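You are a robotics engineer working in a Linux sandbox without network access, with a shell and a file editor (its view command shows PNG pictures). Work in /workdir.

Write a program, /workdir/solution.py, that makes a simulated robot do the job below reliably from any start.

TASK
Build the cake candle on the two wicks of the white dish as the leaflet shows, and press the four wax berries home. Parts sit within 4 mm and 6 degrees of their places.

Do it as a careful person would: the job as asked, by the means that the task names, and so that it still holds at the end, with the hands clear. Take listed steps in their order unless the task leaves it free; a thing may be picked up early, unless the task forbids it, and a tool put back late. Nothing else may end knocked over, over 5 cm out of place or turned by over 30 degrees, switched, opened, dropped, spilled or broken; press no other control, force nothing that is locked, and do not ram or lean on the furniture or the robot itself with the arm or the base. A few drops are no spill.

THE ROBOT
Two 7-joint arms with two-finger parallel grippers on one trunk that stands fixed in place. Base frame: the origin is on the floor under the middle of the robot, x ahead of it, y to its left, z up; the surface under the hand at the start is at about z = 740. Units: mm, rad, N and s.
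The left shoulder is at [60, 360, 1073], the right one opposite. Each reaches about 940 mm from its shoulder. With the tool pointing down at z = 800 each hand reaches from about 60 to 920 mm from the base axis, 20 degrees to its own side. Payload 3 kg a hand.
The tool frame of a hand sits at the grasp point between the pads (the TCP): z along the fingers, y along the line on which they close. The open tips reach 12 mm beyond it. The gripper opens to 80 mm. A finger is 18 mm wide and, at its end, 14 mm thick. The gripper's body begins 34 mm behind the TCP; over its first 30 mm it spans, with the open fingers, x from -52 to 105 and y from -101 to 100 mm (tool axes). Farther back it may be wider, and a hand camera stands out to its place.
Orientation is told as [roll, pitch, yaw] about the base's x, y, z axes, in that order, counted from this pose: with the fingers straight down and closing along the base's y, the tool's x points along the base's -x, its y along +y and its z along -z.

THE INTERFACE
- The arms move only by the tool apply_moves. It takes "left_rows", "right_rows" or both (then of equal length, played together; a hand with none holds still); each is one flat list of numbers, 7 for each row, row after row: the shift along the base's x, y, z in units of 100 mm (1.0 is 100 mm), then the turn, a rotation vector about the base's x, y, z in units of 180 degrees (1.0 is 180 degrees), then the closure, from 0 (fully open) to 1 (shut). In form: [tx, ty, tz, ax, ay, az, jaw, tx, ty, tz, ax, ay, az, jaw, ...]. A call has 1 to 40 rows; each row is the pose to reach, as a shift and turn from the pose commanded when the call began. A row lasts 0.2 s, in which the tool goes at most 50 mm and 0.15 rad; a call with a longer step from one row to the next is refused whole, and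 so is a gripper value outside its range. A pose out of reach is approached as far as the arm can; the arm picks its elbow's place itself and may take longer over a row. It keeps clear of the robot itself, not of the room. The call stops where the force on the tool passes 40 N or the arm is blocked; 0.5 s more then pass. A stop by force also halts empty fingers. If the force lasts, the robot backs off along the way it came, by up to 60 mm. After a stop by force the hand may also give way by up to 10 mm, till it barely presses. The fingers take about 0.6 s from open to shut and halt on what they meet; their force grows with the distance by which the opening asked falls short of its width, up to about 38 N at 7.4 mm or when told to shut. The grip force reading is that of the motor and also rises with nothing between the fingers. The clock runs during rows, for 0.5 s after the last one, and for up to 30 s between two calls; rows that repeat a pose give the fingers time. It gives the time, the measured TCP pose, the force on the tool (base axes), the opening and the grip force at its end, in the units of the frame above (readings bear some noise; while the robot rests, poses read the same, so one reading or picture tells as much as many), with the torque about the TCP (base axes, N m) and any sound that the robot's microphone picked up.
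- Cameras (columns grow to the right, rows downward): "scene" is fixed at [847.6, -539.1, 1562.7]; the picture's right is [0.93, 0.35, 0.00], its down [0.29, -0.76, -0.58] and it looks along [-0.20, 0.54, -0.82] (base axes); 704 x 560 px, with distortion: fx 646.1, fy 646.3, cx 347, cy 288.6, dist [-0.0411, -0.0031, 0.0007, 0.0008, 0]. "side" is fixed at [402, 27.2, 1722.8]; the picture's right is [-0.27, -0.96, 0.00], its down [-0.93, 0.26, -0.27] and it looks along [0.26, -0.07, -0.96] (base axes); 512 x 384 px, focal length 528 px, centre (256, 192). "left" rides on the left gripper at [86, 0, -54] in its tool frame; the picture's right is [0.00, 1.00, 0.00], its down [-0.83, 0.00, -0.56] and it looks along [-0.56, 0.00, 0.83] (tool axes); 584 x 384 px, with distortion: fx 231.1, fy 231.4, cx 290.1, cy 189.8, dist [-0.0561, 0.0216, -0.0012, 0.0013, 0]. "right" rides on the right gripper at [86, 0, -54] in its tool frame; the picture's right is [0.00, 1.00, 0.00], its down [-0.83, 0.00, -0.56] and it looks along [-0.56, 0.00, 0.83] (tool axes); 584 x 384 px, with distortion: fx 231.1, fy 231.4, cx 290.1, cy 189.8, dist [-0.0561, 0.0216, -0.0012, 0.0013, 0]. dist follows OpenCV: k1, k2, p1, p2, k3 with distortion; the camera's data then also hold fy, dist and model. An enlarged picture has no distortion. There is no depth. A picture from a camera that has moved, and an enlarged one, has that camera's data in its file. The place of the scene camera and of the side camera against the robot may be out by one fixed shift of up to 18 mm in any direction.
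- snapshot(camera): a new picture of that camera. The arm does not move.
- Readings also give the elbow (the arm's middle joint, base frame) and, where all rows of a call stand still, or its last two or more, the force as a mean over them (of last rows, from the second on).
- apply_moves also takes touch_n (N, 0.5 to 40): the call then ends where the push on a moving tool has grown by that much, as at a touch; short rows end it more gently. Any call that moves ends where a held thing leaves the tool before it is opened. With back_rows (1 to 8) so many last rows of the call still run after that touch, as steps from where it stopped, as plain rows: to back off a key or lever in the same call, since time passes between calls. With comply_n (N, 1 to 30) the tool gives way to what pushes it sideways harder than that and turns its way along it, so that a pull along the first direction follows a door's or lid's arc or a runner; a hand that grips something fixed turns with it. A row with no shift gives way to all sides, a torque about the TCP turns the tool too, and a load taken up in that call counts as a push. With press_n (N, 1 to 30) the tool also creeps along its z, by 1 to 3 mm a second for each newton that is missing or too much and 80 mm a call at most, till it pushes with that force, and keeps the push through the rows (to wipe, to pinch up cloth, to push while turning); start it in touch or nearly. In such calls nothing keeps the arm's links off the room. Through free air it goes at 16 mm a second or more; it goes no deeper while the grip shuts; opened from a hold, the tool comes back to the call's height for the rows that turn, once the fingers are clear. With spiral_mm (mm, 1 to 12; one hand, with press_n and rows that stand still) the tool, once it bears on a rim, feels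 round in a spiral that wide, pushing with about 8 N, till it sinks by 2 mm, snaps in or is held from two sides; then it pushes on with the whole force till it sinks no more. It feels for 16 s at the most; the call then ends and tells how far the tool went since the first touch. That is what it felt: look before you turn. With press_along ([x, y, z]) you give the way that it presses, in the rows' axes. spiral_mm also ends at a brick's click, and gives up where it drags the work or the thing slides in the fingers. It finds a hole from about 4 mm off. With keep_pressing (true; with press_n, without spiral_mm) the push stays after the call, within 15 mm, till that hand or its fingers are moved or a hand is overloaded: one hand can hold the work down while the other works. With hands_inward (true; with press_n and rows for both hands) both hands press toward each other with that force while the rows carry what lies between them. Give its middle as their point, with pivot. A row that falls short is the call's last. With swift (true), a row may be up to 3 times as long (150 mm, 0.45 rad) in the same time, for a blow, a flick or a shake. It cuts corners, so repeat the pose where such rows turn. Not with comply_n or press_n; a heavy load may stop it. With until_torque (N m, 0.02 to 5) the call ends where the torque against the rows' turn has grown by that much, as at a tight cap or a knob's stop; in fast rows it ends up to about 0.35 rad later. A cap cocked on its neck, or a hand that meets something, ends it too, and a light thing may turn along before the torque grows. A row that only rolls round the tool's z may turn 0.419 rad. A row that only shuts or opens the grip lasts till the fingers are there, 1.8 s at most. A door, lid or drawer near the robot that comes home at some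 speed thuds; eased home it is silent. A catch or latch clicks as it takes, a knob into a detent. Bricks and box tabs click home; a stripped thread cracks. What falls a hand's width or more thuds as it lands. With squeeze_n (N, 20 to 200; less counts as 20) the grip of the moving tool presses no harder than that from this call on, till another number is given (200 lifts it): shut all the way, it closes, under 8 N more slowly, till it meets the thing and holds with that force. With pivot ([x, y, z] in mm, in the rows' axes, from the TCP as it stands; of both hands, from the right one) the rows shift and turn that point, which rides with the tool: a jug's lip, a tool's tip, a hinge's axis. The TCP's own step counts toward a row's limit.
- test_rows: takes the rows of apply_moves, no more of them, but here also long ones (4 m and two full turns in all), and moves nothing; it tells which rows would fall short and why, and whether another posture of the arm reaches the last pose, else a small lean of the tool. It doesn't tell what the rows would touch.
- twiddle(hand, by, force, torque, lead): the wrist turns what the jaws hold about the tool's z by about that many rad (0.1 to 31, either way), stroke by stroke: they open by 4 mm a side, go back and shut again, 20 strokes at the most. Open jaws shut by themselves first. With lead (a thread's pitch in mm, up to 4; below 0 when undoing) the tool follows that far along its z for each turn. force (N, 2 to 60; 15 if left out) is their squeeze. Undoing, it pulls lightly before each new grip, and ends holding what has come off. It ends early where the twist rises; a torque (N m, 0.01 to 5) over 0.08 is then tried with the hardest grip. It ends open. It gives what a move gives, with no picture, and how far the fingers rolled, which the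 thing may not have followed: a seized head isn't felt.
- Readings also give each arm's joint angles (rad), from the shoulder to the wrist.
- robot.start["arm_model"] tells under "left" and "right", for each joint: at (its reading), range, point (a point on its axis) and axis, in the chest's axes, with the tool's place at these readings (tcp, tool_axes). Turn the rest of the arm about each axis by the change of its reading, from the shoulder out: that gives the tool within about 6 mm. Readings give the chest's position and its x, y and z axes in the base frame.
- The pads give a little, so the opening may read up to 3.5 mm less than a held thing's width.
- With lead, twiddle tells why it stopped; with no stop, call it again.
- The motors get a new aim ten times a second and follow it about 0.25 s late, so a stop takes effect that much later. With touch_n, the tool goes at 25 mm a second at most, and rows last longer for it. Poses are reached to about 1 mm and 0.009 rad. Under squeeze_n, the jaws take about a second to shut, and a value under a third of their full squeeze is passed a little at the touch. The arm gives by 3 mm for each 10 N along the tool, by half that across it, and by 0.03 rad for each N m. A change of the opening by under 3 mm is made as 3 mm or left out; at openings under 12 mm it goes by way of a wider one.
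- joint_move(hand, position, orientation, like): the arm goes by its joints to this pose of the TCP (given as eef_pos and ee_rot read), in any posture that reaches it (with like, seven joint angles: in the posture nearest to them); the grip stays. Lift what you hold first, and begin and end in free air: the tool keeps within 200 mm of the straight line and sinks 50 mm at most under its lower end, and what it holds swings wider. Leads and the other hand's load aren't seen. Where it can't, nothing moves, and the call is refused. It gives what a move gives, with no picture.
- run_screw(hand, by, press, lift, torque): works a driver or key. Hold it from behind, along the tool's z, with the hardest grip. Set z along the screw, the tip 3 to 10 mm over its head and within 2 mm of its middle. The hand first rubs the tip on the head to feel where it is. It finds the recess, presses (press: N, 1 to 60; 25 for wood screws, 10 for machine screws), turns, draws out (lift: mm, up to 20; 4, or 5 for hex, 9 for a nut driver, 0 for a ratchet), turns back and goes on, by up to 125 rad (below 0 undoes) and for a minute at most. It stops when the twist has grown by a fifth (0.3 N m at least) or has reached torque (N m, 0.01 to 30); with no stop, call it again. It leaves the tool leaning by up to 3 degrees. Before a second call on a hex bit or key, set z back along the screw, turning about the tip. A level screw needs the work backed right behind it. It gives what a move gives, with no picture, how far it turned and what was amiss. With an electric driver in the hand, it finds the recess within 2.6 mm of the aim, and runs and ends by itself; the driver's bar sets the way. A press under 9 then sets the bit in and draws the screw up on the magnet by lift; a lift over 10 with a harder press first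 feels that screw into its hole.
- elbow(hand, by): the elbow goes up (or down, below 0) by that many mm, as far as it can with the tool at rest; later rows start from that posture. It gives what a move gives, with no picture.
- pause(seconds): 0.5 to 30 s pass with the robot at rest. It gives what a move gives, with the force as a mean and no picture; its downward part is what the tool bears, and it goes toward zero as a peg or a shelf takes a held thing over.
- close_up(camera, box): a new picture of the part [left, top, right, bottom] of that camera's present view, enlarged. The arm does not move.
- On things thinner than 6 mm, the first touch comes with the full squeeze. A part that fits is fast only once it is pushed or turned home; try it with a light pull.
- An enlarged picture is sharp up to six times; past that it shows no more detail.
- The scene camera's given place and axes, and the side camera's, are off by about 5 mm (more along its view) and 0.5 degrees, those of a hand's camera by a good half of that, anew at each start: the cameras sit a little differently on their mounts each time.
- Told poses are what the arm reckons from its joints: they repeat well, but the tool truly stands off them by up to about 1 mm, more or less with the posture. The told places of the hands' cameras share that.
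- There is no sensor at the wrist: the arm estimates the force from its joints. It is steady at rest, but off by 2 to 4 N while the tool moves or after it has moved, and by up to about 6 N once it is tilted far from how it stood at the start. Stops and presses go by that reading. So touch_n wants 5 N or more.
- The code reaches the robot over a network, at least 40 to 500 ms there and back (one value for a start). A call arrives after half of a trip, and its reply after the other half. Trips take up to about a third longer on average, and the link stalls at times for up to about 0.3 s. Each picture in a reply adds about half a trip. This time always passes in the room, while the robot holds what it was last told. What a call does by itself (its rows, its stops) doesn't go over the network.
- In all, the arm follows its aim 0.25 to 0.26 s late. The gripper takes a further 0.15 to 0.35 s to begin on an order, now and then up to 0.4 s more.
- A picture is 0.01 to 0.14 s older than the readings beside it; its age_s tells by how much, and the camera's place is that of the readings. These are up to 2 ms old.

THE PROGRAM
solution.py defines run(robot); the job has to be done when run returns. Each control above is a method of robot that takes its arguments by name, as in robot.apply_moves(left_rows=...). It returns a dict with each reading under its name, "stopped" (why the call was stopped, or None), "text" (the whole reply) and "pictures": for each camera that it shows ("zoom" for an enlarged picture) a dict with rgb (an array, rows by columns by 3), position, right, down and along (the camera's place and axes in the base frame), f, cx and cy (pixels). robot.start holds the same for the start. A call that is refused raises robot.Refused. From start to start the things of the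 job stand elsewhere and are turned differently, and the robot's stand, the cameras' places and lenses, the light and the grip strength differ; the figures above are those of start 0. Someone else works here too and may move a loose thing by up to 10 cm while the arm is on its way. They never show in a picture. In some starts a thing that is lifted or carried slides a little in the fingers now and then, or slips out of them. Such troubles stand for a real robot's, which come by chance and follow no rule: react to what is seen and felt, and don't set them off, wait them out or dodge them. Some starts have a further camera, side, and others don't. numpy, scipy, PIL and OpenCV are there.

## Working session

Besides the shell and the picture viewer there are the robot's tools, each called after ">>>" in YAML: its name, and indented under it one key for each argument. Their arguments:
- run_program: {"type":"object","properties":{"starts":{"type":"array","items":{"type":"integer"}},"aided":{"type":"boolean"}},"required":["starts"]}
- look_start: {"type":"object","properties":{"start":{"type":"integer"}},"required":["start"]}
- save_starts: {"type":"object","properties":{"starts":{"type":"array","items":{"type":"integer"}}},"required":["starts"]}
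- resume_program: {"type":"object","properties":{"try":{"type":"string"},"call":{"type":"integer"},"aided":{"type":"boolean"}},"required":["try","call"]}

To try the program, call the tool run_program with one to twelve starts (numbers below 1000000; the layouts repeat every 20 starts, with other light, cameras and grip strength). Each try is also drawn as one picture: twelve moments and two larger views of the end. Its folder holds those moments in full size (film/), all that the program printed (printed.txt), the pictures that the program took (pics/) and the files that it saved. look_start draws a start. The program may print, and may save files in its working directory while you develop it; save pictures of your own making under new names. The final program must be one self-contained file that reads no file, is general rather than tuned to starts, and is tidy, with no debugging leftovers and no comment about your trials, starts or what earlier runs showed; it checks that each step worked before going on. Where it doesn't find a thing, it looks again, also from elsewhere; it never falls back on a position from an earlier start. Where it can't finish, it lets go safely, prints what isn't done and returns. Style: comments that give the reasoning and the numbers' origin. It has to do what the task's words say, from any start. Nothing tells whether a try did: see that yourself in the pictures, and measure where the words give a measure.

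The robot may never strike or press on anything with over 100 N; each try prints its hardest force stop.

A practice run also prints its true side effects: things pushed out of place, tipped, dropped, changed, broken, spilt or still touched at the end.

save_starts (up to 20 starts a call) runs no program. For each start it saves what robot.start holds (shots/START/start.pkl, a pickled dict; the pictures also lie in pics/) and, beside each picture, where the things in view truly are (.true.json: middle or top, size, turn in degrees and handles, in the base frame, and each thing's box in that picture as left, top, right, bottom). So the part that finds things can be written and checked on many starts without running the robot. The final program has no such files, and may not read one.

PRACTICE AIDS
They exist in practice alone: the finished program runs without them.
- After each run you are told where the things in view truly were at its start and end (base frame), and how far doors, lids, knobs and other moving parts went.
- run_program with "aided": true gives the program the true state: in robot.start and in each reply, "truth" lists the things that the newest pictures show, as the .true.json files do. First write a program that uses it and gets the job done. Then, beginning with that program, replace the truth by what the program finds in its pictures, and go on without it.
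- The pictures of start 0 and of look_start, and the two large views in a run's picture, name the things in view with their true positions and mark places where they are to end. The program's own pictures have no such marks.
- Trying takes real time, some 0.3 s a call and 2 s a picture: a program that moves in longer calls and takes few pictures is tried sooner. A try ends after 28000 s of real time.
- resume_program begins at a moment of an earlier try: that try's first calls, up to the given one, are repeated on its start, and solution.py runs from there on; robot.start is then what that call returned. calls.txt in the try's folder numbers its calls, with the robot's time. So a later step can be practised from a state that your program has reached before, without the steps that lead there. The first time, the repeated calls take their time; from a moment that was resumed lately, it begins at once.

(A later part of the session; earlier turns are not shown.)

```bash
cd /workdir; sed -n 330,741p src/g_job.py
```

```text
            raise Trouble(f"the {layer.kind} is not where it was")
        if hand.feel(raised(way[0] @ grip, -4), 5) > 10:
            raise Trouble(f"the fingers met something on their way to the {layer.kind}")
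        start = hand.pose
        way = [pose @ inv(way[0]) @ start for pose in way[:1] + way]
        hand.play(way, press_n=8, press_along=[0, 0, -1])
        layer.pose = way[-1] @ inv(start) @ layer.pose
        note('slid', layer.place, gap(hand.pose, way[-1]))
        hand.move(raised(hand.pose, HOVER), step=20)

    def sight_dish(self, hand, view):
        """Measures the dish anew, from what shows of it past the cake and the hand's load."""
        scene = self.scene
        hidden = [solid for part in scene.cake() for solid in part.solids(3)]
        if hand.load is not None:
            hidden += [put(view.tool, solid) for solid in hand.load.solids(2)]
        pose, agreement = fit("dish", scene.dish.pose, [view], (5, 5, 0.3, 0, 0, 0.1), 6, hidden)
        note('dish', pose[:3, 3], gap(pose, scene.dish.pose), agreement)
        if agreement < 0.55:
            return False
        scene.dish.pose = pose
        return True

    def look_past_layer(self, hand):
        """Measures a dish that the held layer hides: from 240 mm, it shows whole 150 mm to one side."""
        yaw = np.degrees(yaw_and_lean(hand.pose)[0])
        for side in sorted((hand.pose[:3, 1], -hand.pose[:3, 1]), key=lambda side: side[0]):
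            with suppress(Trouble):
                self.travel(hand, hand.facing(self.scene.dish.place + 150 * side, 240, yaw, 0))
                if self.sight_dish(hand, hand.snapshot()):
                    return
            self.check_grip(hand)
        raise Trouble("the dish is not where it was")

    def sight_layer(self, hand, view):
        """Measures the held layer anew: it may have slid in the fingers.

        Its outline tells little of a slide along its length, for the far end shows much aslant and a
        cream's beads repeat. So the outline is only left to refine that, on a smooth layer.
        """
        layer, slack = hand.load, (8, 0.5, 2, 0.01, 0.1, 0.02)
        turn = flat(0, 0, 0, np.pi * (layer.pose[0, 0] < 0))       # +x toward the camera
        guess = layer.pose @ turn
        guess = guess @ frame((lengthwise(view, layer.kind, view.tool @ guess), 0, 0))
        pose, agreement = fit(layer.kind, guess, [view], slack, 10, holder=hand)
        pose = pose @ frame(put(inv(pose), guess[:3, 3]) * (1, 0, 0))
        pose = pose @ frame((lengthwise(view, layer.kind, view.tool @ pose), 0, 0))
        if layer.kind in TOP_FACES:
            pose, agreement = fit(layer.kind, pose, [view], slack, 2, holder=hand)
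        note('held', put(inv(layer.pose), pose[:3, 3]), np.degrees(turn_of(inv(layer.pose) @ pose @ turn)), agreement)
        if agreement < 0.5:
            raise Trouble(f"the {layer.kind} does not sit in the hand as it did")
        layer.pose = pose @ turn

    def thread(self, hand):
        """Lowers the held layer over the wicks and lets go of it."""
        scene, layer = self.scene, hand.load
        cost, turn, _ = self.release(hand, inv(layer.pose), scene.obstacles(scene.dish))
        if np.isinf(cost):
            raise Trouble(f"the {hand.name} hand cannot bring the {layer.kind} to the dish")

        def with_underside_at(z, aside=(0, 0)):
            seat = scene.seat(scene.stacked)
            return seat @ flat(*aside, z - seat[2, 3], turn) @ inv(layer.pose)

        tips = TABLE + WICK_TOP
        self.travel(hand, with_underside_at(tips + 14))
        for aside in ASIDES:
            for _ in range(3):
                self.check_grip(hand)
                view = hand.snapshot()
                self.sight_layer(hand, view)
                if not self.sight_dish(hand, view):
                    self.look_past_layer(hand)
                    self.travel(hand, with_underside_at(tips + 14))
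                distance, angle = gap(hand.pose, with_underside_at(tips + 14))
                if distance < 4 and angle < 0.05:
                    break
                hand.move(with_underside_at(tips + 14))
            hand.move(with_underside_at(tips + 4, aside), step=5)
            hand.settle(with_underside_at(tips + 4, aside), 0.35)
            lift = self.release(hand, inv(layer.pose), scene.obstacles(scene.dish))[2]
            # Wicks that miss the holes stop the layer at their tips, 24 mm or more short.
            short = hand.feel(with_underside_at(scene.seat(scene.stacked)[2, 3] + lift, aside), 6, 4)
            note('thread', lift, short, hand.reading('wrist_force'), aside, turn)
            self.check_grip(hand)
            if short < 8:
                break
            hand.move(with_underside_at(tips + 14), step=15)
        else:
            raise Trouble(f"the {layer.kind} does not go over the wicks")
        hand.open(LAYER_OPENING)
        hand.move(at_least(hand.pose, CRUISE), step=20)

    def turn_over(self, hand):
        """Holds a layer on edge for the other hand, which takes it from the other face and lays it down."""
        helper, layer, obstacles = self.body.other(hand), hand.load, self.scene.obstacles()
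        self.sight_layer(hand, hand.snapshot())
        over = frame((0, 0, THICKNESS[layer.kind]), (np.pi, 0, 0))
        along = inv(layer.pose)[0, 3]
        along -= np.copysign(30, along)        # 12 mm between the two hands' fingers
        back = frame((0, 0, -140))             # there the helper turns clear of the hand
        for place, roll, yaw in product(meeting_places(), np.radians([0, 180, 90, -90]), (0, 180)):
            upright = place[hand.name] @ axes((0, 0, 0), (0, np.sin(roll), np.cos(roll)), (-1, 0, 0))
            mine, theirs = upright @ inv(layer.pose), upright @ over @ aim((along, 0, 2.5 + FINGER_TIP), yaw)
            if self.are_easy([(hand, mine), (helper, theirs), (helper, theirs @ back)], obstacles, LAYER_OPENING):
                break
        else:
            raise Trouble("there is no room for the hands to meet")
        note('meet', upright[:3, 3], np.degrees(roll), yaw)
        self.travel(hand, mine)
        self.travel(helper, theirs @ back, LAYER_OPENING)
        self.check_grip(hand)
        theirs = hand.pose @ inv(mine) @ theirs
        helper.move(theirs @ frame((0, 0, -25)), step=20)
        if helper.feel(theirs) > 3:
            raise Trouble(f"the fingers met something on their way round the {layer.kind}")
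        helper.settle(theirs)
        helper.shut(LAYER_SQUEEZE)
        note('passed', helper.opening, helper.reading('wrist_force'))
        if not LAYER_READINGS[0] < helper.opening < LAYER_READINGS[1]:
            helper.open(LAYER_OPENING)
            raise Trouble(f"the {helper.name} hand does not get hold of the {layer.kind}")
        helper.load = Part(layer.kind, inv(helper.pose) @ hand.pose @ layer.pose @ over)
        hand.open(LAYER_OPENING)
        hand.move(hand.pose @ back, step=20)
        self.park(hand)
        self.set_down(helper)

    def add_layer(self):
        scene = self.scene
        layer = self.lying(ORDER[scene.stacked])
        for berry in [part for part in scene.loose if part.is_berry and put(inv(layer.pose), part.place)[2] > 2]:
            if KDTree(layer.surface()).query(berry.surface())[0].min() < 3.5:       # lies on it or leans on it
                with suppress(NoRoom):
                    self.set_down(self.take(berry, self.body_grasps).hand)
        # One that rests on something is only got flat for now: both may shift any way as they part.
        self.up_to_date = layer.lies_flat
        try:
            hand = self.take(layer, self.layer_grasps).hand
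        except NoRoom:
            self.slide(layer)
            return
        if not self.up_to_date:
            self.set_down(hand)
        elif layer.inverted:
            self.turn_over(hand)
        else:
            self.thread(hand)
            if not scene.has_grown([hand.snapshot()], 0.4):        # glare may hide a third of it
                raise Trouble(f"the {layer.kind} does not show on the cake")
            scene.stacked += 1

    # -- The berries ------------------------------------------------------------------------------
    def square_grasps(self, berry, along):
        """Grasps across the berry's axis that leave its base clear of the fingers, on the camera's side."""
        axis, grasps = berry.pose[:3, 2], []
        at_socket = {hand: self.facing_cake(hand, along, FROM_ABOVE)[0] if abs(axis[2]) < 0.7 else np.inf for hand in self.hands}
        for pitch, roll, depth, hand in product((0, 10, -10), (0, 10, -10, 20, -20), (4.5, 6, 7.5), self.hands):
            # The fingers keep 1.5 mm behind the base's plane over the 8 mm to either side of the axis.
            edge = put(berry.pose, (0, 0, BASE + 1.5 + 8 * abs(np.tan(np.radians(pitch)))))
            square = axes(edge, -axis, across(-UP, axis)) @ frame(turn=(np.radians(roll), 0, 0))
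            pose = square @ frame(turn=(0, np.radians(pitch), 0)) @ frame((-FINGER_HALF, 0, -depth))
            cost = abs(pitch) / 20 + abs(roll) / 20 + (depth - 4.5) / 6 + at_socket[hand]
            grasps.append(Grasp(cost, hand, pose, BERRY_OPENING, BERRY_READINGS, square=True))
        return grasps

    def body_grasps(self, berry):
        """Grasps round the body, to move it to where there is room; best across its axis."""
        axis, surface, grasps = berry.pose[:3, 2], berry.surface(), []
        heading = np.degrees(np.arctan2(axis[1], axis[0])) if abs(axis[2]) < 0.9 else 0
        leans = [(pitch, 0) for pitch in (0, 15, -15, 30, -30, 42, 52)] + list(product((0, 15, -15), (12, -12)))
        for yaw, (pitch, roll), depth, offset in product(range(0, 360, 10), leans, (4.5, 7, 9), (0, 4, -4)):
            pose = aim(berry.place, heading + yaw, pitch, roll) @ frame((offset, 0, -depth))
            widths = put(inv(pose), surface)[:, 1]
            pose = pose @ frame((0, (widths.max() + widths.min()) / 2, 0))
            cost = 4 + 3 * (axis @ pose[:3, 1]) ** 2 + abs(pitch) / 40 + abs(roll) / 15 + (depth - 4.5) / 4 + abs(offset) / 4
            grasps += [Grasp(cost, hand, pose, np.ptp(widths) + 9, (13, 34)) for hand in self.hands]
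        return grasps

    def sight_berry(self, watcher, guess, kind, before=()):
        """The pose of a berry that the other hand bears, as the watcher's own arm reckons it."""
        views = self.stereo(watcher, guess[:3, 3], before)
        guess = frame(berry_near(views, kind, guess[:3, 3]) - guess[:3, 3]) @ guess
        pose, agreement = fit(kind, guess, views, (3, 3, 3, 0.2, 0.2, 0), 5)
        note('sight', watcher.name, pose[:3, 3], pose[:3, 2], agreement)
        if agreement < 0.5 or pose[2, 2] < 0.93:
            raise Trouble(f"the {kind} does not stand upright")
        return pose

    def meeting_place(self, hand):
        """Where the held berry is stood up: its pose as the hand faces it, and as the other hand does."""
        helper, obstacles = self.body.other(hand), self.scene.obstacles()
        for place in meeting_places():
            mine, theirs = place[hand.name], place[helper.name]
            poses = [(hand, mine @ inv(hand.load.pose)), (hand, mine @ FROM_ABOVE), (hand, raised(mine @ FROM_ABOVE, HOVER)),
                     (helper, theirs @ LOOKING_ON @ inv(RESTING)), (helper, raised(theirs @ inv(RESTING), -UNDER)),
                     (helper, raised(theirs @ inv(RESTING) @ frame((0, 0, -60)), -UNDER))]
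            if self.are_easy(poses, obstacles, 40):
                return mine, theirs
        raise Trouble("there is no room for the hands to meet")

    def support(self, helper, hand, place):
        """Brings the helper's fingers under the base of the berry that the hand holds near this place."""
        berry = hand.load
        self.travel(helper, place @ LOOKING_ON @ inv(RESTING), BERRY_OPENING)
        self.check_grip(hand)
        seen = self.sight_berry(helper, hand.pose @ berry.pose, berry.kind, hand.finger_tips())
        note('peg', put(inv(hand.pose @ berry.pose) @ seen, (0, 0, BASE)))
        under = frame(put(seen, (0, 0, BASE - 1)) - put(place, (0, 0, BASE))) @ place @ inv(RESTING)
        # At first the slot is as wide as it can be without letting the base in.
        below = raised(under, -UNDER)
        helper.move(below @ frame((0, 0, -40)), below, step=20, opening=12.5)
        helper.settle(below)
        short = helper.feel(under, 6, 2)
        note('under', short, helper.reading('wrist_force'), helper.opening)
        if short > 4 or not hand.is_holding():
            helper.move(below, below @ frame((0, 0, -60)), step=20)
            raise Trouble(f"the {berry.kind}'s peg does not go between the fingers")
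        helper.open(SLOT)
        note('slot', helper.opening, helper.reading('finger_force'))

    def stand_up(self, hand):
        """Turns a grip across a berry into one from its tip.

        The hand holds the berry upright, and the helper's fingers come under its base with the
        peg between them. There it rests while the hand lets go and comes again from above.
        The helper never grips: the jaws meet a thing as thin as the peg with their full squeeze.
        """
        helper, berry = self.body.other(hand), hand.load
        berry.pose = axes(berry.place, (0, 0, 1), berry.pose[:3, 2])
        mine, theirs = self.meeting_place(hand)
        self.travel(hand, mine @ inv(berry.pose))
        self.support(helper, hand, theirs)
        hand.open(BERRY_OPENING + 4)
        back = hand.pose @ frame((0, 0, -40))
        hand.move(back, raised(back, HOVER), step=20)
        for _ in range(3):
            hand.move(raised(mine @ FROM_ABOVE, HOVER), step=20)
            seen = helper.pose @ RESTING
            with suppress(Trouble):        # however it looks, it is safer in the hand than left to fall
                seen = self.sight_berry(hand, seen, berry.kind)
            note('rests', put(inv(helper.pose), seen[:3, 3]))
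            seen = frame(seen[:3, 3] - mine[:3, 3]) @ mine
            hand.move(raised(seen @ FROM_ABOVE, 25))
            if hand.feel(seen @ FROM_ABOVE) < 3:
                hand.settle(seen @ FROM_ABOVE)
                break
        hand.shut(BERRY_SQUEEZE)
        note('taken', hand.opening, hand.reading('finger_force'))
        hand.load = Part(berry.kind, inv(hand.pose) @ seen)
        helper.open(20)
        helper.move(helper.pose @ frame((0, 0, -60)), step=20)
        self.check_grip(hand)

    def inspect(self, hand):
        """Measures how the peg sticks out of the hand: the other hand's camera sees it from two sides."""
        watcher, berry = self.body.other(hand), hand.load
        place = np.array([np.clip(hand.pose[0, 3], 480, 620), np.clip(hand.pose[1, 3], -120, 120), CRUISE + 5])
        # At this pitch the camera looks level; at 230 mm its fingers clear the turning palm.
        self.travel(watcher, watcher.facing(place - 20 * UP, 230, -90 * watcher.side, -56))
        views = []
        for yaw in (-40, -140):
            self.travel(hand, aim(place, yaw * hand.side))
            views.append(watcher.close_up(around(put(hand.pose @ berry.pose, (0, 0, BASE)), 25), hand.finger_tips()))
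        views.append(hand.close_up(around(put(hand.pose, berry.place), 25)))
        self.check_grip(hand)
        pose, agreement = fit(berry.kind, berry.pose, views, (3, 1, 3, 0.2, 0.2, 0), 6, holder=hand)
        note('inspect', berry.place, pose[:3, 3], pose[:3, 2], put(pose, (0, 0, PEG_END)), agreement)
        if agreement < 0.5 or pose[2, 2] > -0.9:
            raise Trouble(f"the {berry.kind} is askew in the hand")
        berry.pose = axes(pose[:3, 3], (1, 0, 0), pose[:3, 2])
        self.park(watcher)

    def look_at_socket(self, hand, along, grip):
        """A berry's place for a hand with this grip, and a close-up of it.

        That is taken from 20 degrees off the vertical, where an error in height matters little.
        """
        scene, turn = self.scene, flat(0, 0, 0, self.facing_cake(hand, along, grip)[1])
        self.travel(hand, at_least(scene.socket(along) @ turn @ grip @ frame((-45, 0, 0)), CRUISE), None if hand.load else 40)
        view = hand.snapshot()
        hidden = [solid for part in scene.cake() if part.is_berry for solid in part.solids(2)]
        hidden += [put(view.tool, solid) for solid in hand.load.solids(2)] if hand.load else []
        icing, agreement = fit(ORDER[-1], scene.seat(len(ORDER) - 1), [view], (4, 4, 0.7, 0, 0, 0.05), 8, hidden)
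        note('icing', put(inv(scene.seat(len(ORDER) - 1)), icing[:3, 3]), agreement)
        if agreement < 0.4:        # glare may hide half of its outline
            raise Trouble("the cake is not where it was")
        scene.dish.pose = flat(*icing[:2, 3], scene.dish.place[2], yaw_of(icing))
        return scene.socket(along) @ turn, hand.close_up(around(put(scene.socket(along), (0, 0, BASE / 2)), 20))

    def facing_cake(self, hand, along, grip):
        """The cost and the turn of the easier way to hold the hand over a socket, closing across the cake."""
        poses = [(self.scene.socket(along) @ flat(0, 0, 0, turn) @ grip, turn) for turn in (0, np.pi)]
        return min((hand.strain(pose) + hand.strain(raised(pose, 50) @ frame((-45, 0, 0))) + 0.05 * gap(pose, hand.pose)[1], turn)
                   for pose, turn in poses)

    def insert(self, hand, along):
        """Sets the held berry's peg in a socket and lets go."""
        berry = hand.load
        for asides in (ASIDES[:1], ASIDES[:7], ASIDES):      # after a miss it may have slid in the fingers
            self.inspect(hand)
            place, view = self.look_at_socket(hand, along, inv(berry.pose))
            hole = hole_near(view, raised(place, BASE - 0.6))        # the dark begins within its chamfer
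            if hole is None:
                raise Trouble(f"the {berry.kind}'s socket does not show")
            place = place @ frame(hole)
            hand.move(at_least(place @ inv(berry.pose), CRUISE))
            for aside in asides:
                self.check_grip(hand)
                over, inside = [place @ frame((*aside, height)) @ inv(berry.pose) for height in (13, 1)]
                hand.move(over, step=10)
                hand.settle(over, 0.3)
                # The peg runs in freely but for its last 1.2 mm; beside the socket it stops at its full length.
                short = hand.feel(inside, 6, 1.5)
                note('insert', short, hand.reading('wrist_force'), hand.opening, aside, put(inv(place), put(hand.pose, berry.place)))
                self.check_grip(hand)
                if short < 3 or self.body.snapped:
                    hand.open(28)
                    return
                hand.move(raised(hand.pose, 7), step=10)
        raise Trouble(f"the {berry.kind}'s peg does not find its socket")

    def press_home(self, along, kind):
        """Presses on the standing berry's tip with the shut fingers, harder and harder till it snaps in."""
        scene = self.scene
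        grip = frame((0, 0, PROFILE[kind][-1][0] + FINGER_TIP)) @ DOWN
        hand = min(self.hands, key=lambda hand: self.facing_cake(hand, along, grip)[0] + gap(hand.pose, scene.socket(along))[0] / 1000)
        self.park(self.body.other(hand))
        place, view = self.look_at_socket(hand, along, grip)
        pose, agreement = fit(kind, raised(place, 1), [view], (2, 2, 0.5, 0, 0, 0), 5)
        note('stands', put(inv(place), pose[:3, 3]), agreement)
        if agreement < 0.5 or gap(pose, place)[0] > 7:
            scene.seated.remove((along, kind))
            raise Trouble(f"the {kind} does not stand in its socket")
        place[:2, 3] = pose[:2, 3]
        hand.shut(BERRY_SQUEEZE)
        hand.move(at_least(place @ grip, CRUISE), raised(place @ grip, 12), step=20)
        short = hand.feel(raised(place @ grip, -3), 5, 1.5)
        note('touch', short, hand.pose[:3, 3], hand.reading('wrist_force'))
        for force in range(8, 29, 2):      # the wax bears 30 N
            if self.body.snapped:
                break
            hand.play([hand.pose] * 4, press_n=force)
            note('press', force, hand.pose[:3, 3], hand.reading('wrist_force'))
        hand.move(at_least(hand.pose, CRUISE), step=15)
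        if not self.body.snapped:
            raise Trouble(f"the {kind} does not snap home")
        scene.pressed.append((along, kind))

    def add_berry(self, along, kind):
        scene = self.scene
        if (along, kind) not in scene.seated:
            berry = self.lying(kind)
            for _ in range(3):
                grasp = self.take(berry, lambda part: self.square_grasps(part, along) + self.body_grasps(part))
                if grasp.square:
                    break
                berry = self.set_down(grasp.hand)
            else:
                raise Trouble(f"the {kind} cannot be taken across its axis")
            self.stand_up(grasp.hand)
            self.body.snapped = False      # it may snap home as early as it is set in
            self.insert(grasp.hand, along)
            scene.seated.append((along, kind))
        self.press_home(along, kind)

    # -- The whole --------------------------------------------------------------------------------
    def clear_hands(self):
        """Draws both hands out of whatever they were at, lays down what they hold and parks them."""
        for hand in self.hands:
            if hand.load is not None:
                hand.shut(BERRY_SQUEEZE if hand.load.is_berry else LAYER_SQUEEZE)      # on nothing, if it has just slipped
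            if not hand.is_holding():
                hand.load = None
        for hand in sorted(self.hands, key=lambda hand: (hand.load is not None, -hand.pose[2, 3])):
            is_level = hand.pose[2, 2] > -0.4
            hand.play(hand.path([at_least(hand.pose @ frame((0, 0, -50 * is_level)), CRUISE)], 15))
            if hand.load is not None:
                self.set_down(hand)
            self.park(hand)

    def achieve(self, is_done, step):
        """Takes the step till its goal is reached, starting afresh after each trouble."""
        for _ in range(ATTEMPTS):
            try:
                if not self.up_to_date:
                    self.clear_hands()
                    self.survey()
                    self.up_to_date = True
                if not is_done():
                    step()
            except Trouble as trouble:
                print(f"Starting afresh: {trouble}.")
                note('TROUBLE', trouble)
                self.up_to_date = False
            if is_done():
                return True
        return False

    def work(self):
        scene = self.scene
        if all(self.achieve(lambda: scene.stacked > level, self.add_layer) for level in range(len(ORDER))):
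            for entry in SOCKETS:
                self.achieve(lambda: entry in scene.pressed, lambda: self.add_berry(*entry))
        for _ in range(3):
            with suppress(Trouble):
                self.clear_hands()
                break
        missing = [f"the {kind} layer" for kind in ORDER[scene.stacked:]]
        missing += [f"a {kind}" for along, kind in SOCKETS if (along, kind) not in scene.pressed]
        print(f"Not done: {', '.join(missing)}." if missing else "The cake candle is built and its berries are home.")
```

```bash
cd /workdir; ls runs/056_start121 | head -40; cat runs/056_start121/printed.txt | tail -40; grep -n -E 'TROUBLE|measure|grasp' runs/056_start121/notes.txt | tail -40; cat dbg.py; cat tmp/resume_tpl.py; cat tmp/full.py; cat tmp/dropb.py
```

```text
calls.txt
film
film.png
log.pkl
notes.txt
pics
printed.txt
solution.py
state_1045.pkl
state_110.pkl
state_141.pkl
state_166.pkl
state_188.pkl
state_26.pkl
state_291.pkl
state_428.pkl
state_53.pkl
state_562.pkl
state_586.pkl
state_611.pkl
state_648.pkl
state_672.pkl
state_80.pkl
state_801.pkl
state_944.pkl
Starting afresh: test drop.
Starting afresh: test drop.
Starting afresh: no blackberry shows.
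Starting afresh: no blackberry shows.
Starting afresh: the blackberry is not where it was.
Starting afresh: no blackberry shows.
Starting afresh: test drop.
Starting afresh: test drop.
Not done: a blackberry.
55:22 c119 grasp left 0.04 False [556.7 -185.0 754.6] [0.00 0.00 0.00] [28.9 2.55]
65:25 c150 measure yellow [542.8 92.0 739.9] [0.97 0.00] 0.00 1.00
66:25 c150 grasp right 0.02 False [542.8 92.0 754.4] [0.00 0.00 0.00] [30.0 2.36]
74:28 c171 measure green [817.5 -283.8 740.1] [0.51 0.00] 0.00 1.00
75:28 c171 grasp right 0.01 False [817.5 -283.8 754.6] [0.00 0.00 0.00] [30.0 2.61]
82:32 c200 measure blackberry [616.2 -119.7 751.6] [2.23 0.04] 89.9 0.85
83:32 c200 grasp left 1.84 True [614.2 -124.4 757.5] [0.00 9.86 0.00] [1.30 4.12]
96:41 c264 TROUBLE test drop
100:53 c300 measure blackberry [694.8 -121.4 840.7] [1.49 0.10] 2.89 0.89
101:53 c300 grasp right 4.01 False [694.8 -121.4 845.2] [0.00 0.00 0.00] [11.2 93.2]
103:55 c326 measure blackberry [527.9 34.0 751.3] [9.10 2.36] 85.8 0.98
104:57 c338 measure blackberry [527.0 34.0 750.5] [1.24 0.03] 87.6 0.89
105:57 c338 grasp right 0.03 True [528.2 36.0 755.1] [-0.00 -2.41 0.00] [30.0 2.75]
129:70 c437 measure blackberry [862.7 -16.0 752.8] [2.83 0.18] 87.9 0.98
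130:70 c437 grasp right 5.73 False [859.2 -16.5 758.9] [-0.00 30.0 0.00] [15.0 4.01]
132:72 c462 measure blackberry [518.9 17.5 751.7] [7.06 0.52] 88.1 0.94
133:74 c471 measure blackberry [518.5 17.8 750.0] [1.69 0.04] 88.3 0.85
134:74 c471 grasp right 0.10 True [520.7 16.8 754.6] [0.00 -1.69 0.00] [30.0 2.35]
146:83 c534 TROUBLE test drop
151:93 c562 TROUBLE no blackberry shows
155:103 c586 TROUBLE no blackberry shows
160:115 c620 measure blackberry [692.1 -65.4 834.5] [2.47 0.26] 85.3 0.40
161:115 c620 TROUBLE the blackberry is not where it was
166:125 c648 TROUBLE no blackberry shows
170:137 c681 measure strawberry [677.1 -184.9 751.4] [0.79 0.04] 110.8 1.00
171:137 c681 grasp right 4.66 False [676.8 -184.6 755.9] [0.00 0.00 0.00] [9.32 3.89]
173:139 c704 measure strawberry [524.9 30.1 752.5] [1.32 0.01] 109.9 0.98
174:139 c704 grasp right 0.31 True [528.7 32.3 757.2] [0.00 19.9 0.00] [30.0 2.90]
187:148 c774 TROUBLE test drop
191:160 c810 measure strawberry [696.8 -104.0 835.7] [0.45 0.32] 40.2 0.99
192:160 c810 grasp right 4.00 False [696.8 -104.0 840.2] [0.00 0.00 0.00] [6.17 88.2]
194:162 c833 measure strawberry [526.9 43.6 752.8] [13.1 3.13] 53.8 0.99
195:164 c842 measure strawberry [526.8 46.1 750.9] [3.14 3.13] 120.3 0.98
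196:166 c851 measure strawberry [526.9 46.4 750.8] [0.33 0.16] 117.4 0.98
197:166 c851 grasp right 0.53 True [526.6 52.1 756.3] [0.00 27.4 0.00] [30.0 1.51]
221:179 c953 measure strawberry [694.6 -275.4 753.0] [2.43 0.01] 117.6 0.97
222:179 c953 grasp right 0.55 True [690.4 -271.6 758.5] [-0.00 27.6 0.00] [28.4 3.73]
235:188 c1018 TROUBLE test drop
240:200 c1054 measure strawberry [552.9 -3.55 751.6] [1.78 0.07] 100.6 0.98
241:200 c1054 grasp left 0.26 True [553.1 -7.10 757.0] [-0.00 10.6 0.00] [8.66 3.55]
"development only: records every view and call"
import pickle, numpy as np, time
import lib
LOG=[]; CALLS=[]
def attach(robot):
    oi=lib.View.__init__
    def init(s,hand,picture,before=()):
        oi(s,hand,picture,before); s.n=len(LOG)
        st=hand.body.state
        LOG.append(dict(picture,before=before,tools={h.name:p for h,p in s.tools.items()},tag=TAG[0],hand=hand.name,opening=s.opening,told=hand.told_mount,mount=hand.mount,wood=hand.wood,t=st['t'],state={k:v for k,v in st.items() if k.startswith(('left_','right_'))}))
    lib.View.__init__=init
TAG=['']
def save(): pickle.dump(LOG,open('log.pkl','wb'))
class FH:
    def __init__(s,e): s.name=e['hand']; s.told_mount=e['told']; s.mount=e['mount']; s.wood=e['wood']; s.opening=e['opening']; s.side=1 if s.name=='left' else -1; s.body=type('B',(),{'hands':[]})
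def load(run,shared=False):
    L=pickle.load(open(f'/workdir/runs/{run}/log.pkl','rb')); H={}; V=[]
    for e in L:
        h=H.setdefault(e['hand'],FH(e)) if shared else FH(e)
        st=e['state']; r,p,y=np.degrees(st[h.name+'_ee_rot']); h.pose=lib.aim(st[h.name+'_eef_pos'],y,p,r); h.opening=e['opening']; v=lib.View(h,e,e.get('before',())); v.e=e; v.tag=e['tag']; V.append(v)
    return V
def fmt(x):
    if isinstance(x,(tuple,list,np.ndarray)) and np.ndim(x)>0: return '['+' '.join(fmt(y) for y in x)+']'
    if isinstance(x,(float,np.floating,np.ndarray)): return f'{float(x):.2f}' if abs(x)<10 else f'{float(x):.1f}'
    return str(x)
NOTES=[]
def note(*a):
    NOTES.append(f'{len(LOG)-1} c{NC[0]} '+' '.join(fmt(x) for x in a))
NC=[0]
lib.note=note
def count(robot):
    for n in('apply_moves','snapshot','close_up','test_rows','pause','joint_move','elbow'):
        def wrap(f,n=n):
            def g(*a,**k):
                NC[0]+=1; r=f(*a,**k)
                t=r.get('text','') if isinstance(r,dict) else ''
                if n=='apply_moves' and r.get('stopped') and 'as much as was asked' not in r['stopped']: note('STOP',r['stopped'][:160],r['left_eef_pos'],r['right_eef_pos'])
                if 'sound' in t or 'heard' in t or 'click' in t or 'thud' in t: note('SOUND',[l for l in t.split('\n') if any(w in l for w in('sound','heard','click','thud'))])
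                if n=='test_rows' and 'in reach' not in t or 'fall short' in t and 'eef' not in t: note('CANNOT',t[:300].replace('\n',' | '))
                return r
            return g
        setattr(robot,n,wrap(getattr(robot,n)))
def finish():
    save(); open('notes.txt','w').write('\n'.join(NOTES)+'\n')
def checkpoints(names=('add_layer','add_berry','stand_up','insert','press_home','thread')):
    "saves the job's state as each step begins"
    for n in names:
        def wrap(f,n):
            def g(job,*a,**k):
                r=job.body.robot; job.body.robot=None
                st=job.body.state; job.body.state={k:v for k,v in st.items() if k!='pictures'}
                pickle.dump(job,open(f'state_{NC[0]}.pkl','wb')); job.body.robot=r; job.body.state=st
                note('>>',n,*[getattr(x,'name',x) for x in a])
                return f(job,*a,**k)
            return g
        setattr(lib.Job,n,wrap(getattr(lib.Job,n),n))
def restore(robot,run,call):
    job=pickle.load(open(f'/workdir/runs/{run}/state_{call}.pkl','rb')); job.body.robot=robot; NC[0]=call
    for h in job.hands:
        if not hasattr(h,'first_angles'): h.first_angles=np.array([0.2,-0.1,0.08,2.2,0,1,0.3])
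    return job
_r=restore
def restore(robot,run,call):
    job=_r(robot,run,call)
    if not hasattr(job.scene,'blocks'): job.scene.blocks=[]
    return job
import sys; sys.path.insert(0,'/workdir')
from lib import *
import dbg
def run(robot):
    dbg.attach(robot); dbg.count(robot); job=dbg.restore(robot,'RUN',CALL); dbg.checkpoints()
    try:
        BODY
    finally: dbg.finish()
import sys; sys.path.insert(0,'/workdir')
from lib import *
import dbg
def run(robot):
    dbg.attach(robot); dbg.count(robot); dbg.checkpoints(); job=Job(robot)
    try: job.work()
    finally: dbg.finish()
import sys; sys.path.insert(0,'/workdir')
from lib import *
import dbg, lib
def run(robot):
    dbg.attach(robot); dbg.count(robot); dbg.checkpoints(('add_layer','add_berry')); job=Job(robot); lib.ATTEMPTS=5
    rng=np.random.default_rng(int(robot.start['pictures']['left']['rgb'].sum())); done=set(); sc=job.scene
    ol=Job.look_at_socket
    def look(job,hand,along,grip):
        r=ol(job,hand,along,grip)
        if hand.load is not None and along not in done:
            done.add(along); place=r[0]; k=rng.integers(3)
            if k>0: hand.move(at_least(place@frame((*rng.normal(0,3,2),0))@grip,CRUISE))
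            if k>1: hand.move(place@frame((*rng.normal(0,2,2),14))@grip,step=10)
            dbg.note('DROP',hand.load.kind,k,(hand.pose@hand.load.pose)[:3,3]); hand.open(30); raise Trouble('test drop')
        return r
    Job.look_at_socket=look
    try: job.work()
    finally: dbg.finish()
```

```bash
cd /workdir; grep -n -E 'TROUBLE|measure|grasp' runs/056_start120/notes.txt | tail -32; echo; grep -n -E 'TROUBLE|measure|grasp' runs/056_start122/notes.txt | tail -32; cat tmp/sheet.py tmp/zoom.py
```

```text
175:127 c669 TROUBLE test drop
179:139 c705 measure blackberry [634.4 44.0 839.4] [0.75 0.68] 8.67 0.85
180:139 c705 grasp left 4.00 False [634.5 44.0 843.9] [0.00 0.00 0.00] [9.88 91.9]
182:141 c727 measure blackberry [466.5 3.55 753.3] [6.27 2.86] 84.7 0.92
183:141 c727 grasp left 4.75 False [467.6 5.50 757.2] [0.00 30.0 0.00] [18.7 2.34]
185:143 c756 measure blackberry [470.8 4.33 750.0] [7.73 0.57] 87.7 0.90
186:145 c768 measure blackberry [470.6 3.86 751.2] [1.26 0.01] 87.9 0.86
187:145 c768 grasp left 0.11 True [472.6 5.06 755.8] [-0.00 -2.06 0.00] [30.0 3.45]
189:145 c773 STOP stopped in row 3 (left hand): the held thing left the tool; the commanded pose is now the measured one [472.3 5.30 781.1] [480.0 -419.0 1050.1]
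190:145 c773 TROUBLE the left hand fell short by 0 mm and 0.00 rad (stopped in row 3 (left hand): the held thing left the tool; the commanded pose is now the measured one)
194:157 c811 measure blackberry [456.2 31.8 749.9] [0.42 0.06] 88.2 0.85
195:157 c811 grasp right 0.05 True [458.0 33.3 754.4] [0.00 -1.83 0.00] [30.0 2.16]
218:170 c910 measure strawberry [831.1 7.38 750.8] [0.25 0.26] 109.5 1.00
219:170 c910 grasp left 6.04 False [828.4 9.65 756.9] [-0.00 30.0 0.00] [11.0 2.02]
222:172 c940 measure strawberry [463.9 5.03 752.8] [4.63 0.42] 111.1 0.99
223:174 c952 measure strawberry [463.7 5.22 751.7] [1.12 0.62] 109.7 0.98
224:174 c952 grasp left 0.02 True [464.5 1.42 755.5] [-0.00 19.7 0.00] [30.0 1.20]
236:183 c1014 TROUBLE test drop
240:195 c1050 measure strawberry [635.3 -63.5 832.8] [1.77 0.18] 1.74 0.98
241:195 c1050 grasp right 5.13 False [635.2 -63.5 841.8] [0.00 0.00 0.00] [7.78 89.8]
243:197 c1075 measure strawberry [466.2 9.50 750.7] [15.6 1.15] 100.3 0.99
244:199 c1084 measure strawberry [466.6 10.1 750.8] [0.67 0.00] 100.1 0.98
245:199 c1084 grasp right 0.04 True [464.1 12.2 754.8] [0.00 10.1 0.00] [30.0 1.41]
267:212 c1174 measure strawberry [838.5 -195.9 753.0] [2.87 0.06] 119.2 0.99
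268:212 c1174 grasp right 5.57 False [836.6 -195.7 759.8] [0.00 15.0 0.00] [6.23 5.85]
270:214 c1198 measure strawberry [461.7 1.26 751.5] [4.56 0.23] 117.9 0.98
271:214 c1198 grasp right 0.03 True [459.6 5.02 756.0] [0.00 27.9 0.00] [30.0 1.20]
283:223 c1262 TROUBLE test drop
287:235 c1298 measure strawberry [612.9 115.0 750.7] [0.70 0.02] 120.2 0.91
288:235 c1298 grasp left 4.00 False [612.9 115.0 755.2] [0.00 0.00 0.00] [15.6 3.25]
290:237 c1322 measure strawberry [465.8 -1.96 751.1] [2.60 0.08] 117.4 0.99
291:237 c1322 grasp left 0.53 True [465.7 -7.63 756.6] [-0.00 27.4 0.00] [30.0 1.84]

126:72 c402 grasp left 0.04 True [547.4 -31.7 756.7] [-0.00 -2.41 0.00] [30.0 4.32]
148:85 c492 measure blackberry [810.1 277.1 752.5] [3.34 0.32] 85.9 0.88
149:85 c492 grasp left 4.00 False [810.1 277.1 757.0] [0.00 0.00 0.00] [17.5 5.02]
151:87 c516 measure blackberry [542.7 -28.0 751.0] [3.69 0.05] 88.6 0.85
152:87 c516 grasp left 0.08 True [540.3 -28.0 755.6] [0.00 -1.41 0.00] [30.0 3.35]
165:96 c580 TROUBLE test drop
169:108 c616 measure blackberry [642.6 91.9 832.3] [1.16 1.78] 81.4 0.79
170:110 c625 measure blackberry [643.2 92.7 833.1] [1.32 0.14] 89.0 0.60
171:110 c625 grasp left 0.53 True [642.2 90.6 840.7] [0.00 -0.99 0.00] [6.50 88.5]
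194:123 c721 measure strawberry [648.3 -0.38 751.3] [1.40 0.03] 117.6 0.99
195:123 c721 grasp left 0.76 True [648.8 -6.24 756.7] [-0.00 17.6 0.00] [11.0 2.50]
207:132 c784 TROUBLE test drop
212:144 c821 measure strawberry [652.0 92.5 833.5] [1.77 0.07] 1.96 0.98
213:144 c821 grasp left 5.13 False [652.1 92.5 842.5] [0.00 0.00 0.00] [8.52 90.5]
215:146 c846 measure strawberry [538.9 -20.8 752.3] [13.8 1.45] 119.0 0.91
216:148 c855 measure strawberry [539.5 -19.8 751.8] [1.27 0.08] 117.2 0.98
217:148 c855 grasp right 0.44 True [542.3 -15.7 756.0] [-0.00 27.2 0.00] [30.0 1.20]
240:161 c947 measure strawberry [439.5 201.9 751.9] [1.69 0.03] 109.6 0.96
241:161 c947 grasp left 0.61 True [443.3 204.9 758.1] [0.00 19.6 0.00] [30.0 3.75]
254:170 c1010 TROUBLE test drop
258:182 c1047 measure strawberry [706.2 143.6 751.4] [4.73 0.57] 80.2 0.30
259:182 c1047 TROUBLE the strawberry is not where it was
264:194 c1086 measure strawberry [707.4 144.6 751.1] [3.13 0.63] 65.4 0.45
265:194 c1086 TROUBLE the strawberry is not where it was
270:206 c1124 measure strawberry [709.6 144.8 750.7] [1.41 0.26] 109.9 0.92
271:208 c1133 measure strawberry [709.2 144.6 752.0] [1.38 1.05] 51.1 0.90
272:210 c1142 measure strawberry [708.5 145.0 754.7] [2.76 1.09] 111.6 0.92
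273:212 c1151 measure strawberry [709.3 144.9 751.6] [3.19 0.02] 110.4 0.93
274:212 c1151 grasp left 6.06 False [708.2 144.4 757.5] [-0.00 30.0 0.00] [0.84 2.59]
276:214 c1174 measure strawberry [547.8 -30.1 751.5] [4.02 0.54] 112.0 0.99
277:216 c1183 measure strawberry [548.6 -29.7 751.9] [0.98 0.03] 110.1 0.95
278:216 c1183 grasp left 0.59 True [553.2 -28.3 756.5] [-0.00 10.1 0.00] [25.5 3.08]
import pickle,sys,cv2,numpy as np,glob
def sheet(ims,out,cols=2,w=584,h=385,tags=None):
    P=[]
    for k,i in enumerate(ims):
        s=min(w/i.shape[1],h/i.shape[0]); i=cv2.resize(i,None,fx=s,fy=s,interpolation=cv2.INTER_AREA if s<1 else cv2.INTER_CUBIC)
        o=np.zeros((h,w,3),np.uint8); i=i[:h,:w]; o[:i.shape[0],:i.shape[1]]=i
        if tags: cv2.putText(o,tags[k],(3,14),0,.5,(255,255,0),1)
        P.append(o)
    while len(P)%cols: P.append(P[0]*0)
    cv2.imwrite(out,np.vstack([np.hstack(P[k:k+cols]) for k in range(0,len(P),cols)])[:,:,::-1])
if __name__=='__main__':
    L=pickle.load(open(sys.argv[1]+'/log.pkl','rb')); cols=int(sys.argv[2]); w=int(sys.argv[3])
    idx=eval(sys.argv[4]) if len(sys.argv)>4 else range(len(L))
    sheet([L[i]['rgb'] for i in idx],'/workdir/tmp/s.png',cols,w,int(w*385/584),[f"{i} {L[i]['tag']}" for i in idx])
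import sys,glob,pickle; sys.path.insert(0,'/workdir'); sys.path.insert(0,'/workdir/tmp')
from lib import *; import dbg; from sheet import sheet
# zoom.py run:lastview:x,y ...  -> the 4 best survey views round that place
ims=[];tags=[]
for a in sys.argv[1:]:
    run,last,xy=a.split(':'); V=dbg.load(run); last=int(last)%len(V); V=V[last-9:last+1]; p=np.r_[eval(xy),755.]
    V=sorted([v for v in V if v.shows(p)],key=lambda v:-(1-v.covered([])*0+0).size*0-(v.covered([around(p,70)])*v.clear()).sum())[:4]
    for v in V:
        k=3.0/v.scale(p); im=cv2.resize(v.rgb,None,fx=k,fy=k,interpolation=cv2.INTER_CUBIC); c=(v.pixels(p)*k).astype(int); im=np.pad(im,((330,330),(330,330),(0,0)))
        ims.append(im[c[1]:c[1]+660,c[0]:c[0]+660]); tags.append(run)
sheet(ims,'/workdir/tmp/s.png',4,380,380,tags)
```

```bash
cd /workdir; grep -n -E 'TROUBLE|measure' runs/056_start120/notes.txt | head -40 | grep -B1 'not where'; grep -E 'measure' runs/056_start122/notes.txt | tail -8; python tmp/sheet.py runs/056_start122 4 380 "[181,182,193,194,205,206,207,208]"
```

```text
117:65 c362 measure blackberry [713.2 40.5 753.4] [2.81 0.10] 126.9 0.49
118:65 c362 TROUBLE the blackberry is not where it was
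122:77 c400 measure blackberry [712.2 40.3 752.2] [1.92 0.03] 128.1 0.55
123:77 c400 TROUBLE the blackberry is not where it was
128:89 c439 measure blackberry [712.6 40.1 752.8] [2.59 0.03] 126.9 0.49
129:89 c439 TROUBLE the blackberry is not where it was
182 c1047 measure strawberry [706.2 143.6 751.4] [4.73 0.57] 80.2 0.30
194 c1086 measure strawberry [707.4 144.6 751.1] [3.13 0.63] 65.4 0.45
206 c1124 measure strawberry [709.6 144.8 750.7] [1.41 0.26] 109.9 0.92
208 c1133 measure strawberry [709.2 144.6 752.0] [1.38 1.05] 51.1 0.90
210 c1142 measure strawberry [708.5 145.0 754.7] [2.76 1.09] 111.6 0.92
212 c1151 measure strawberry [709.3 144.9 751.6] [3.19 0.02] 110.4 0.93
214 c1174 measure strawberry [547.8 -30.1 751.5] [4.02 0.54] 112.0 0.99
216 c1183 measure strawberry [548.6 -29.7 751.9] [0.98 0.03] 110.1 0.95
```

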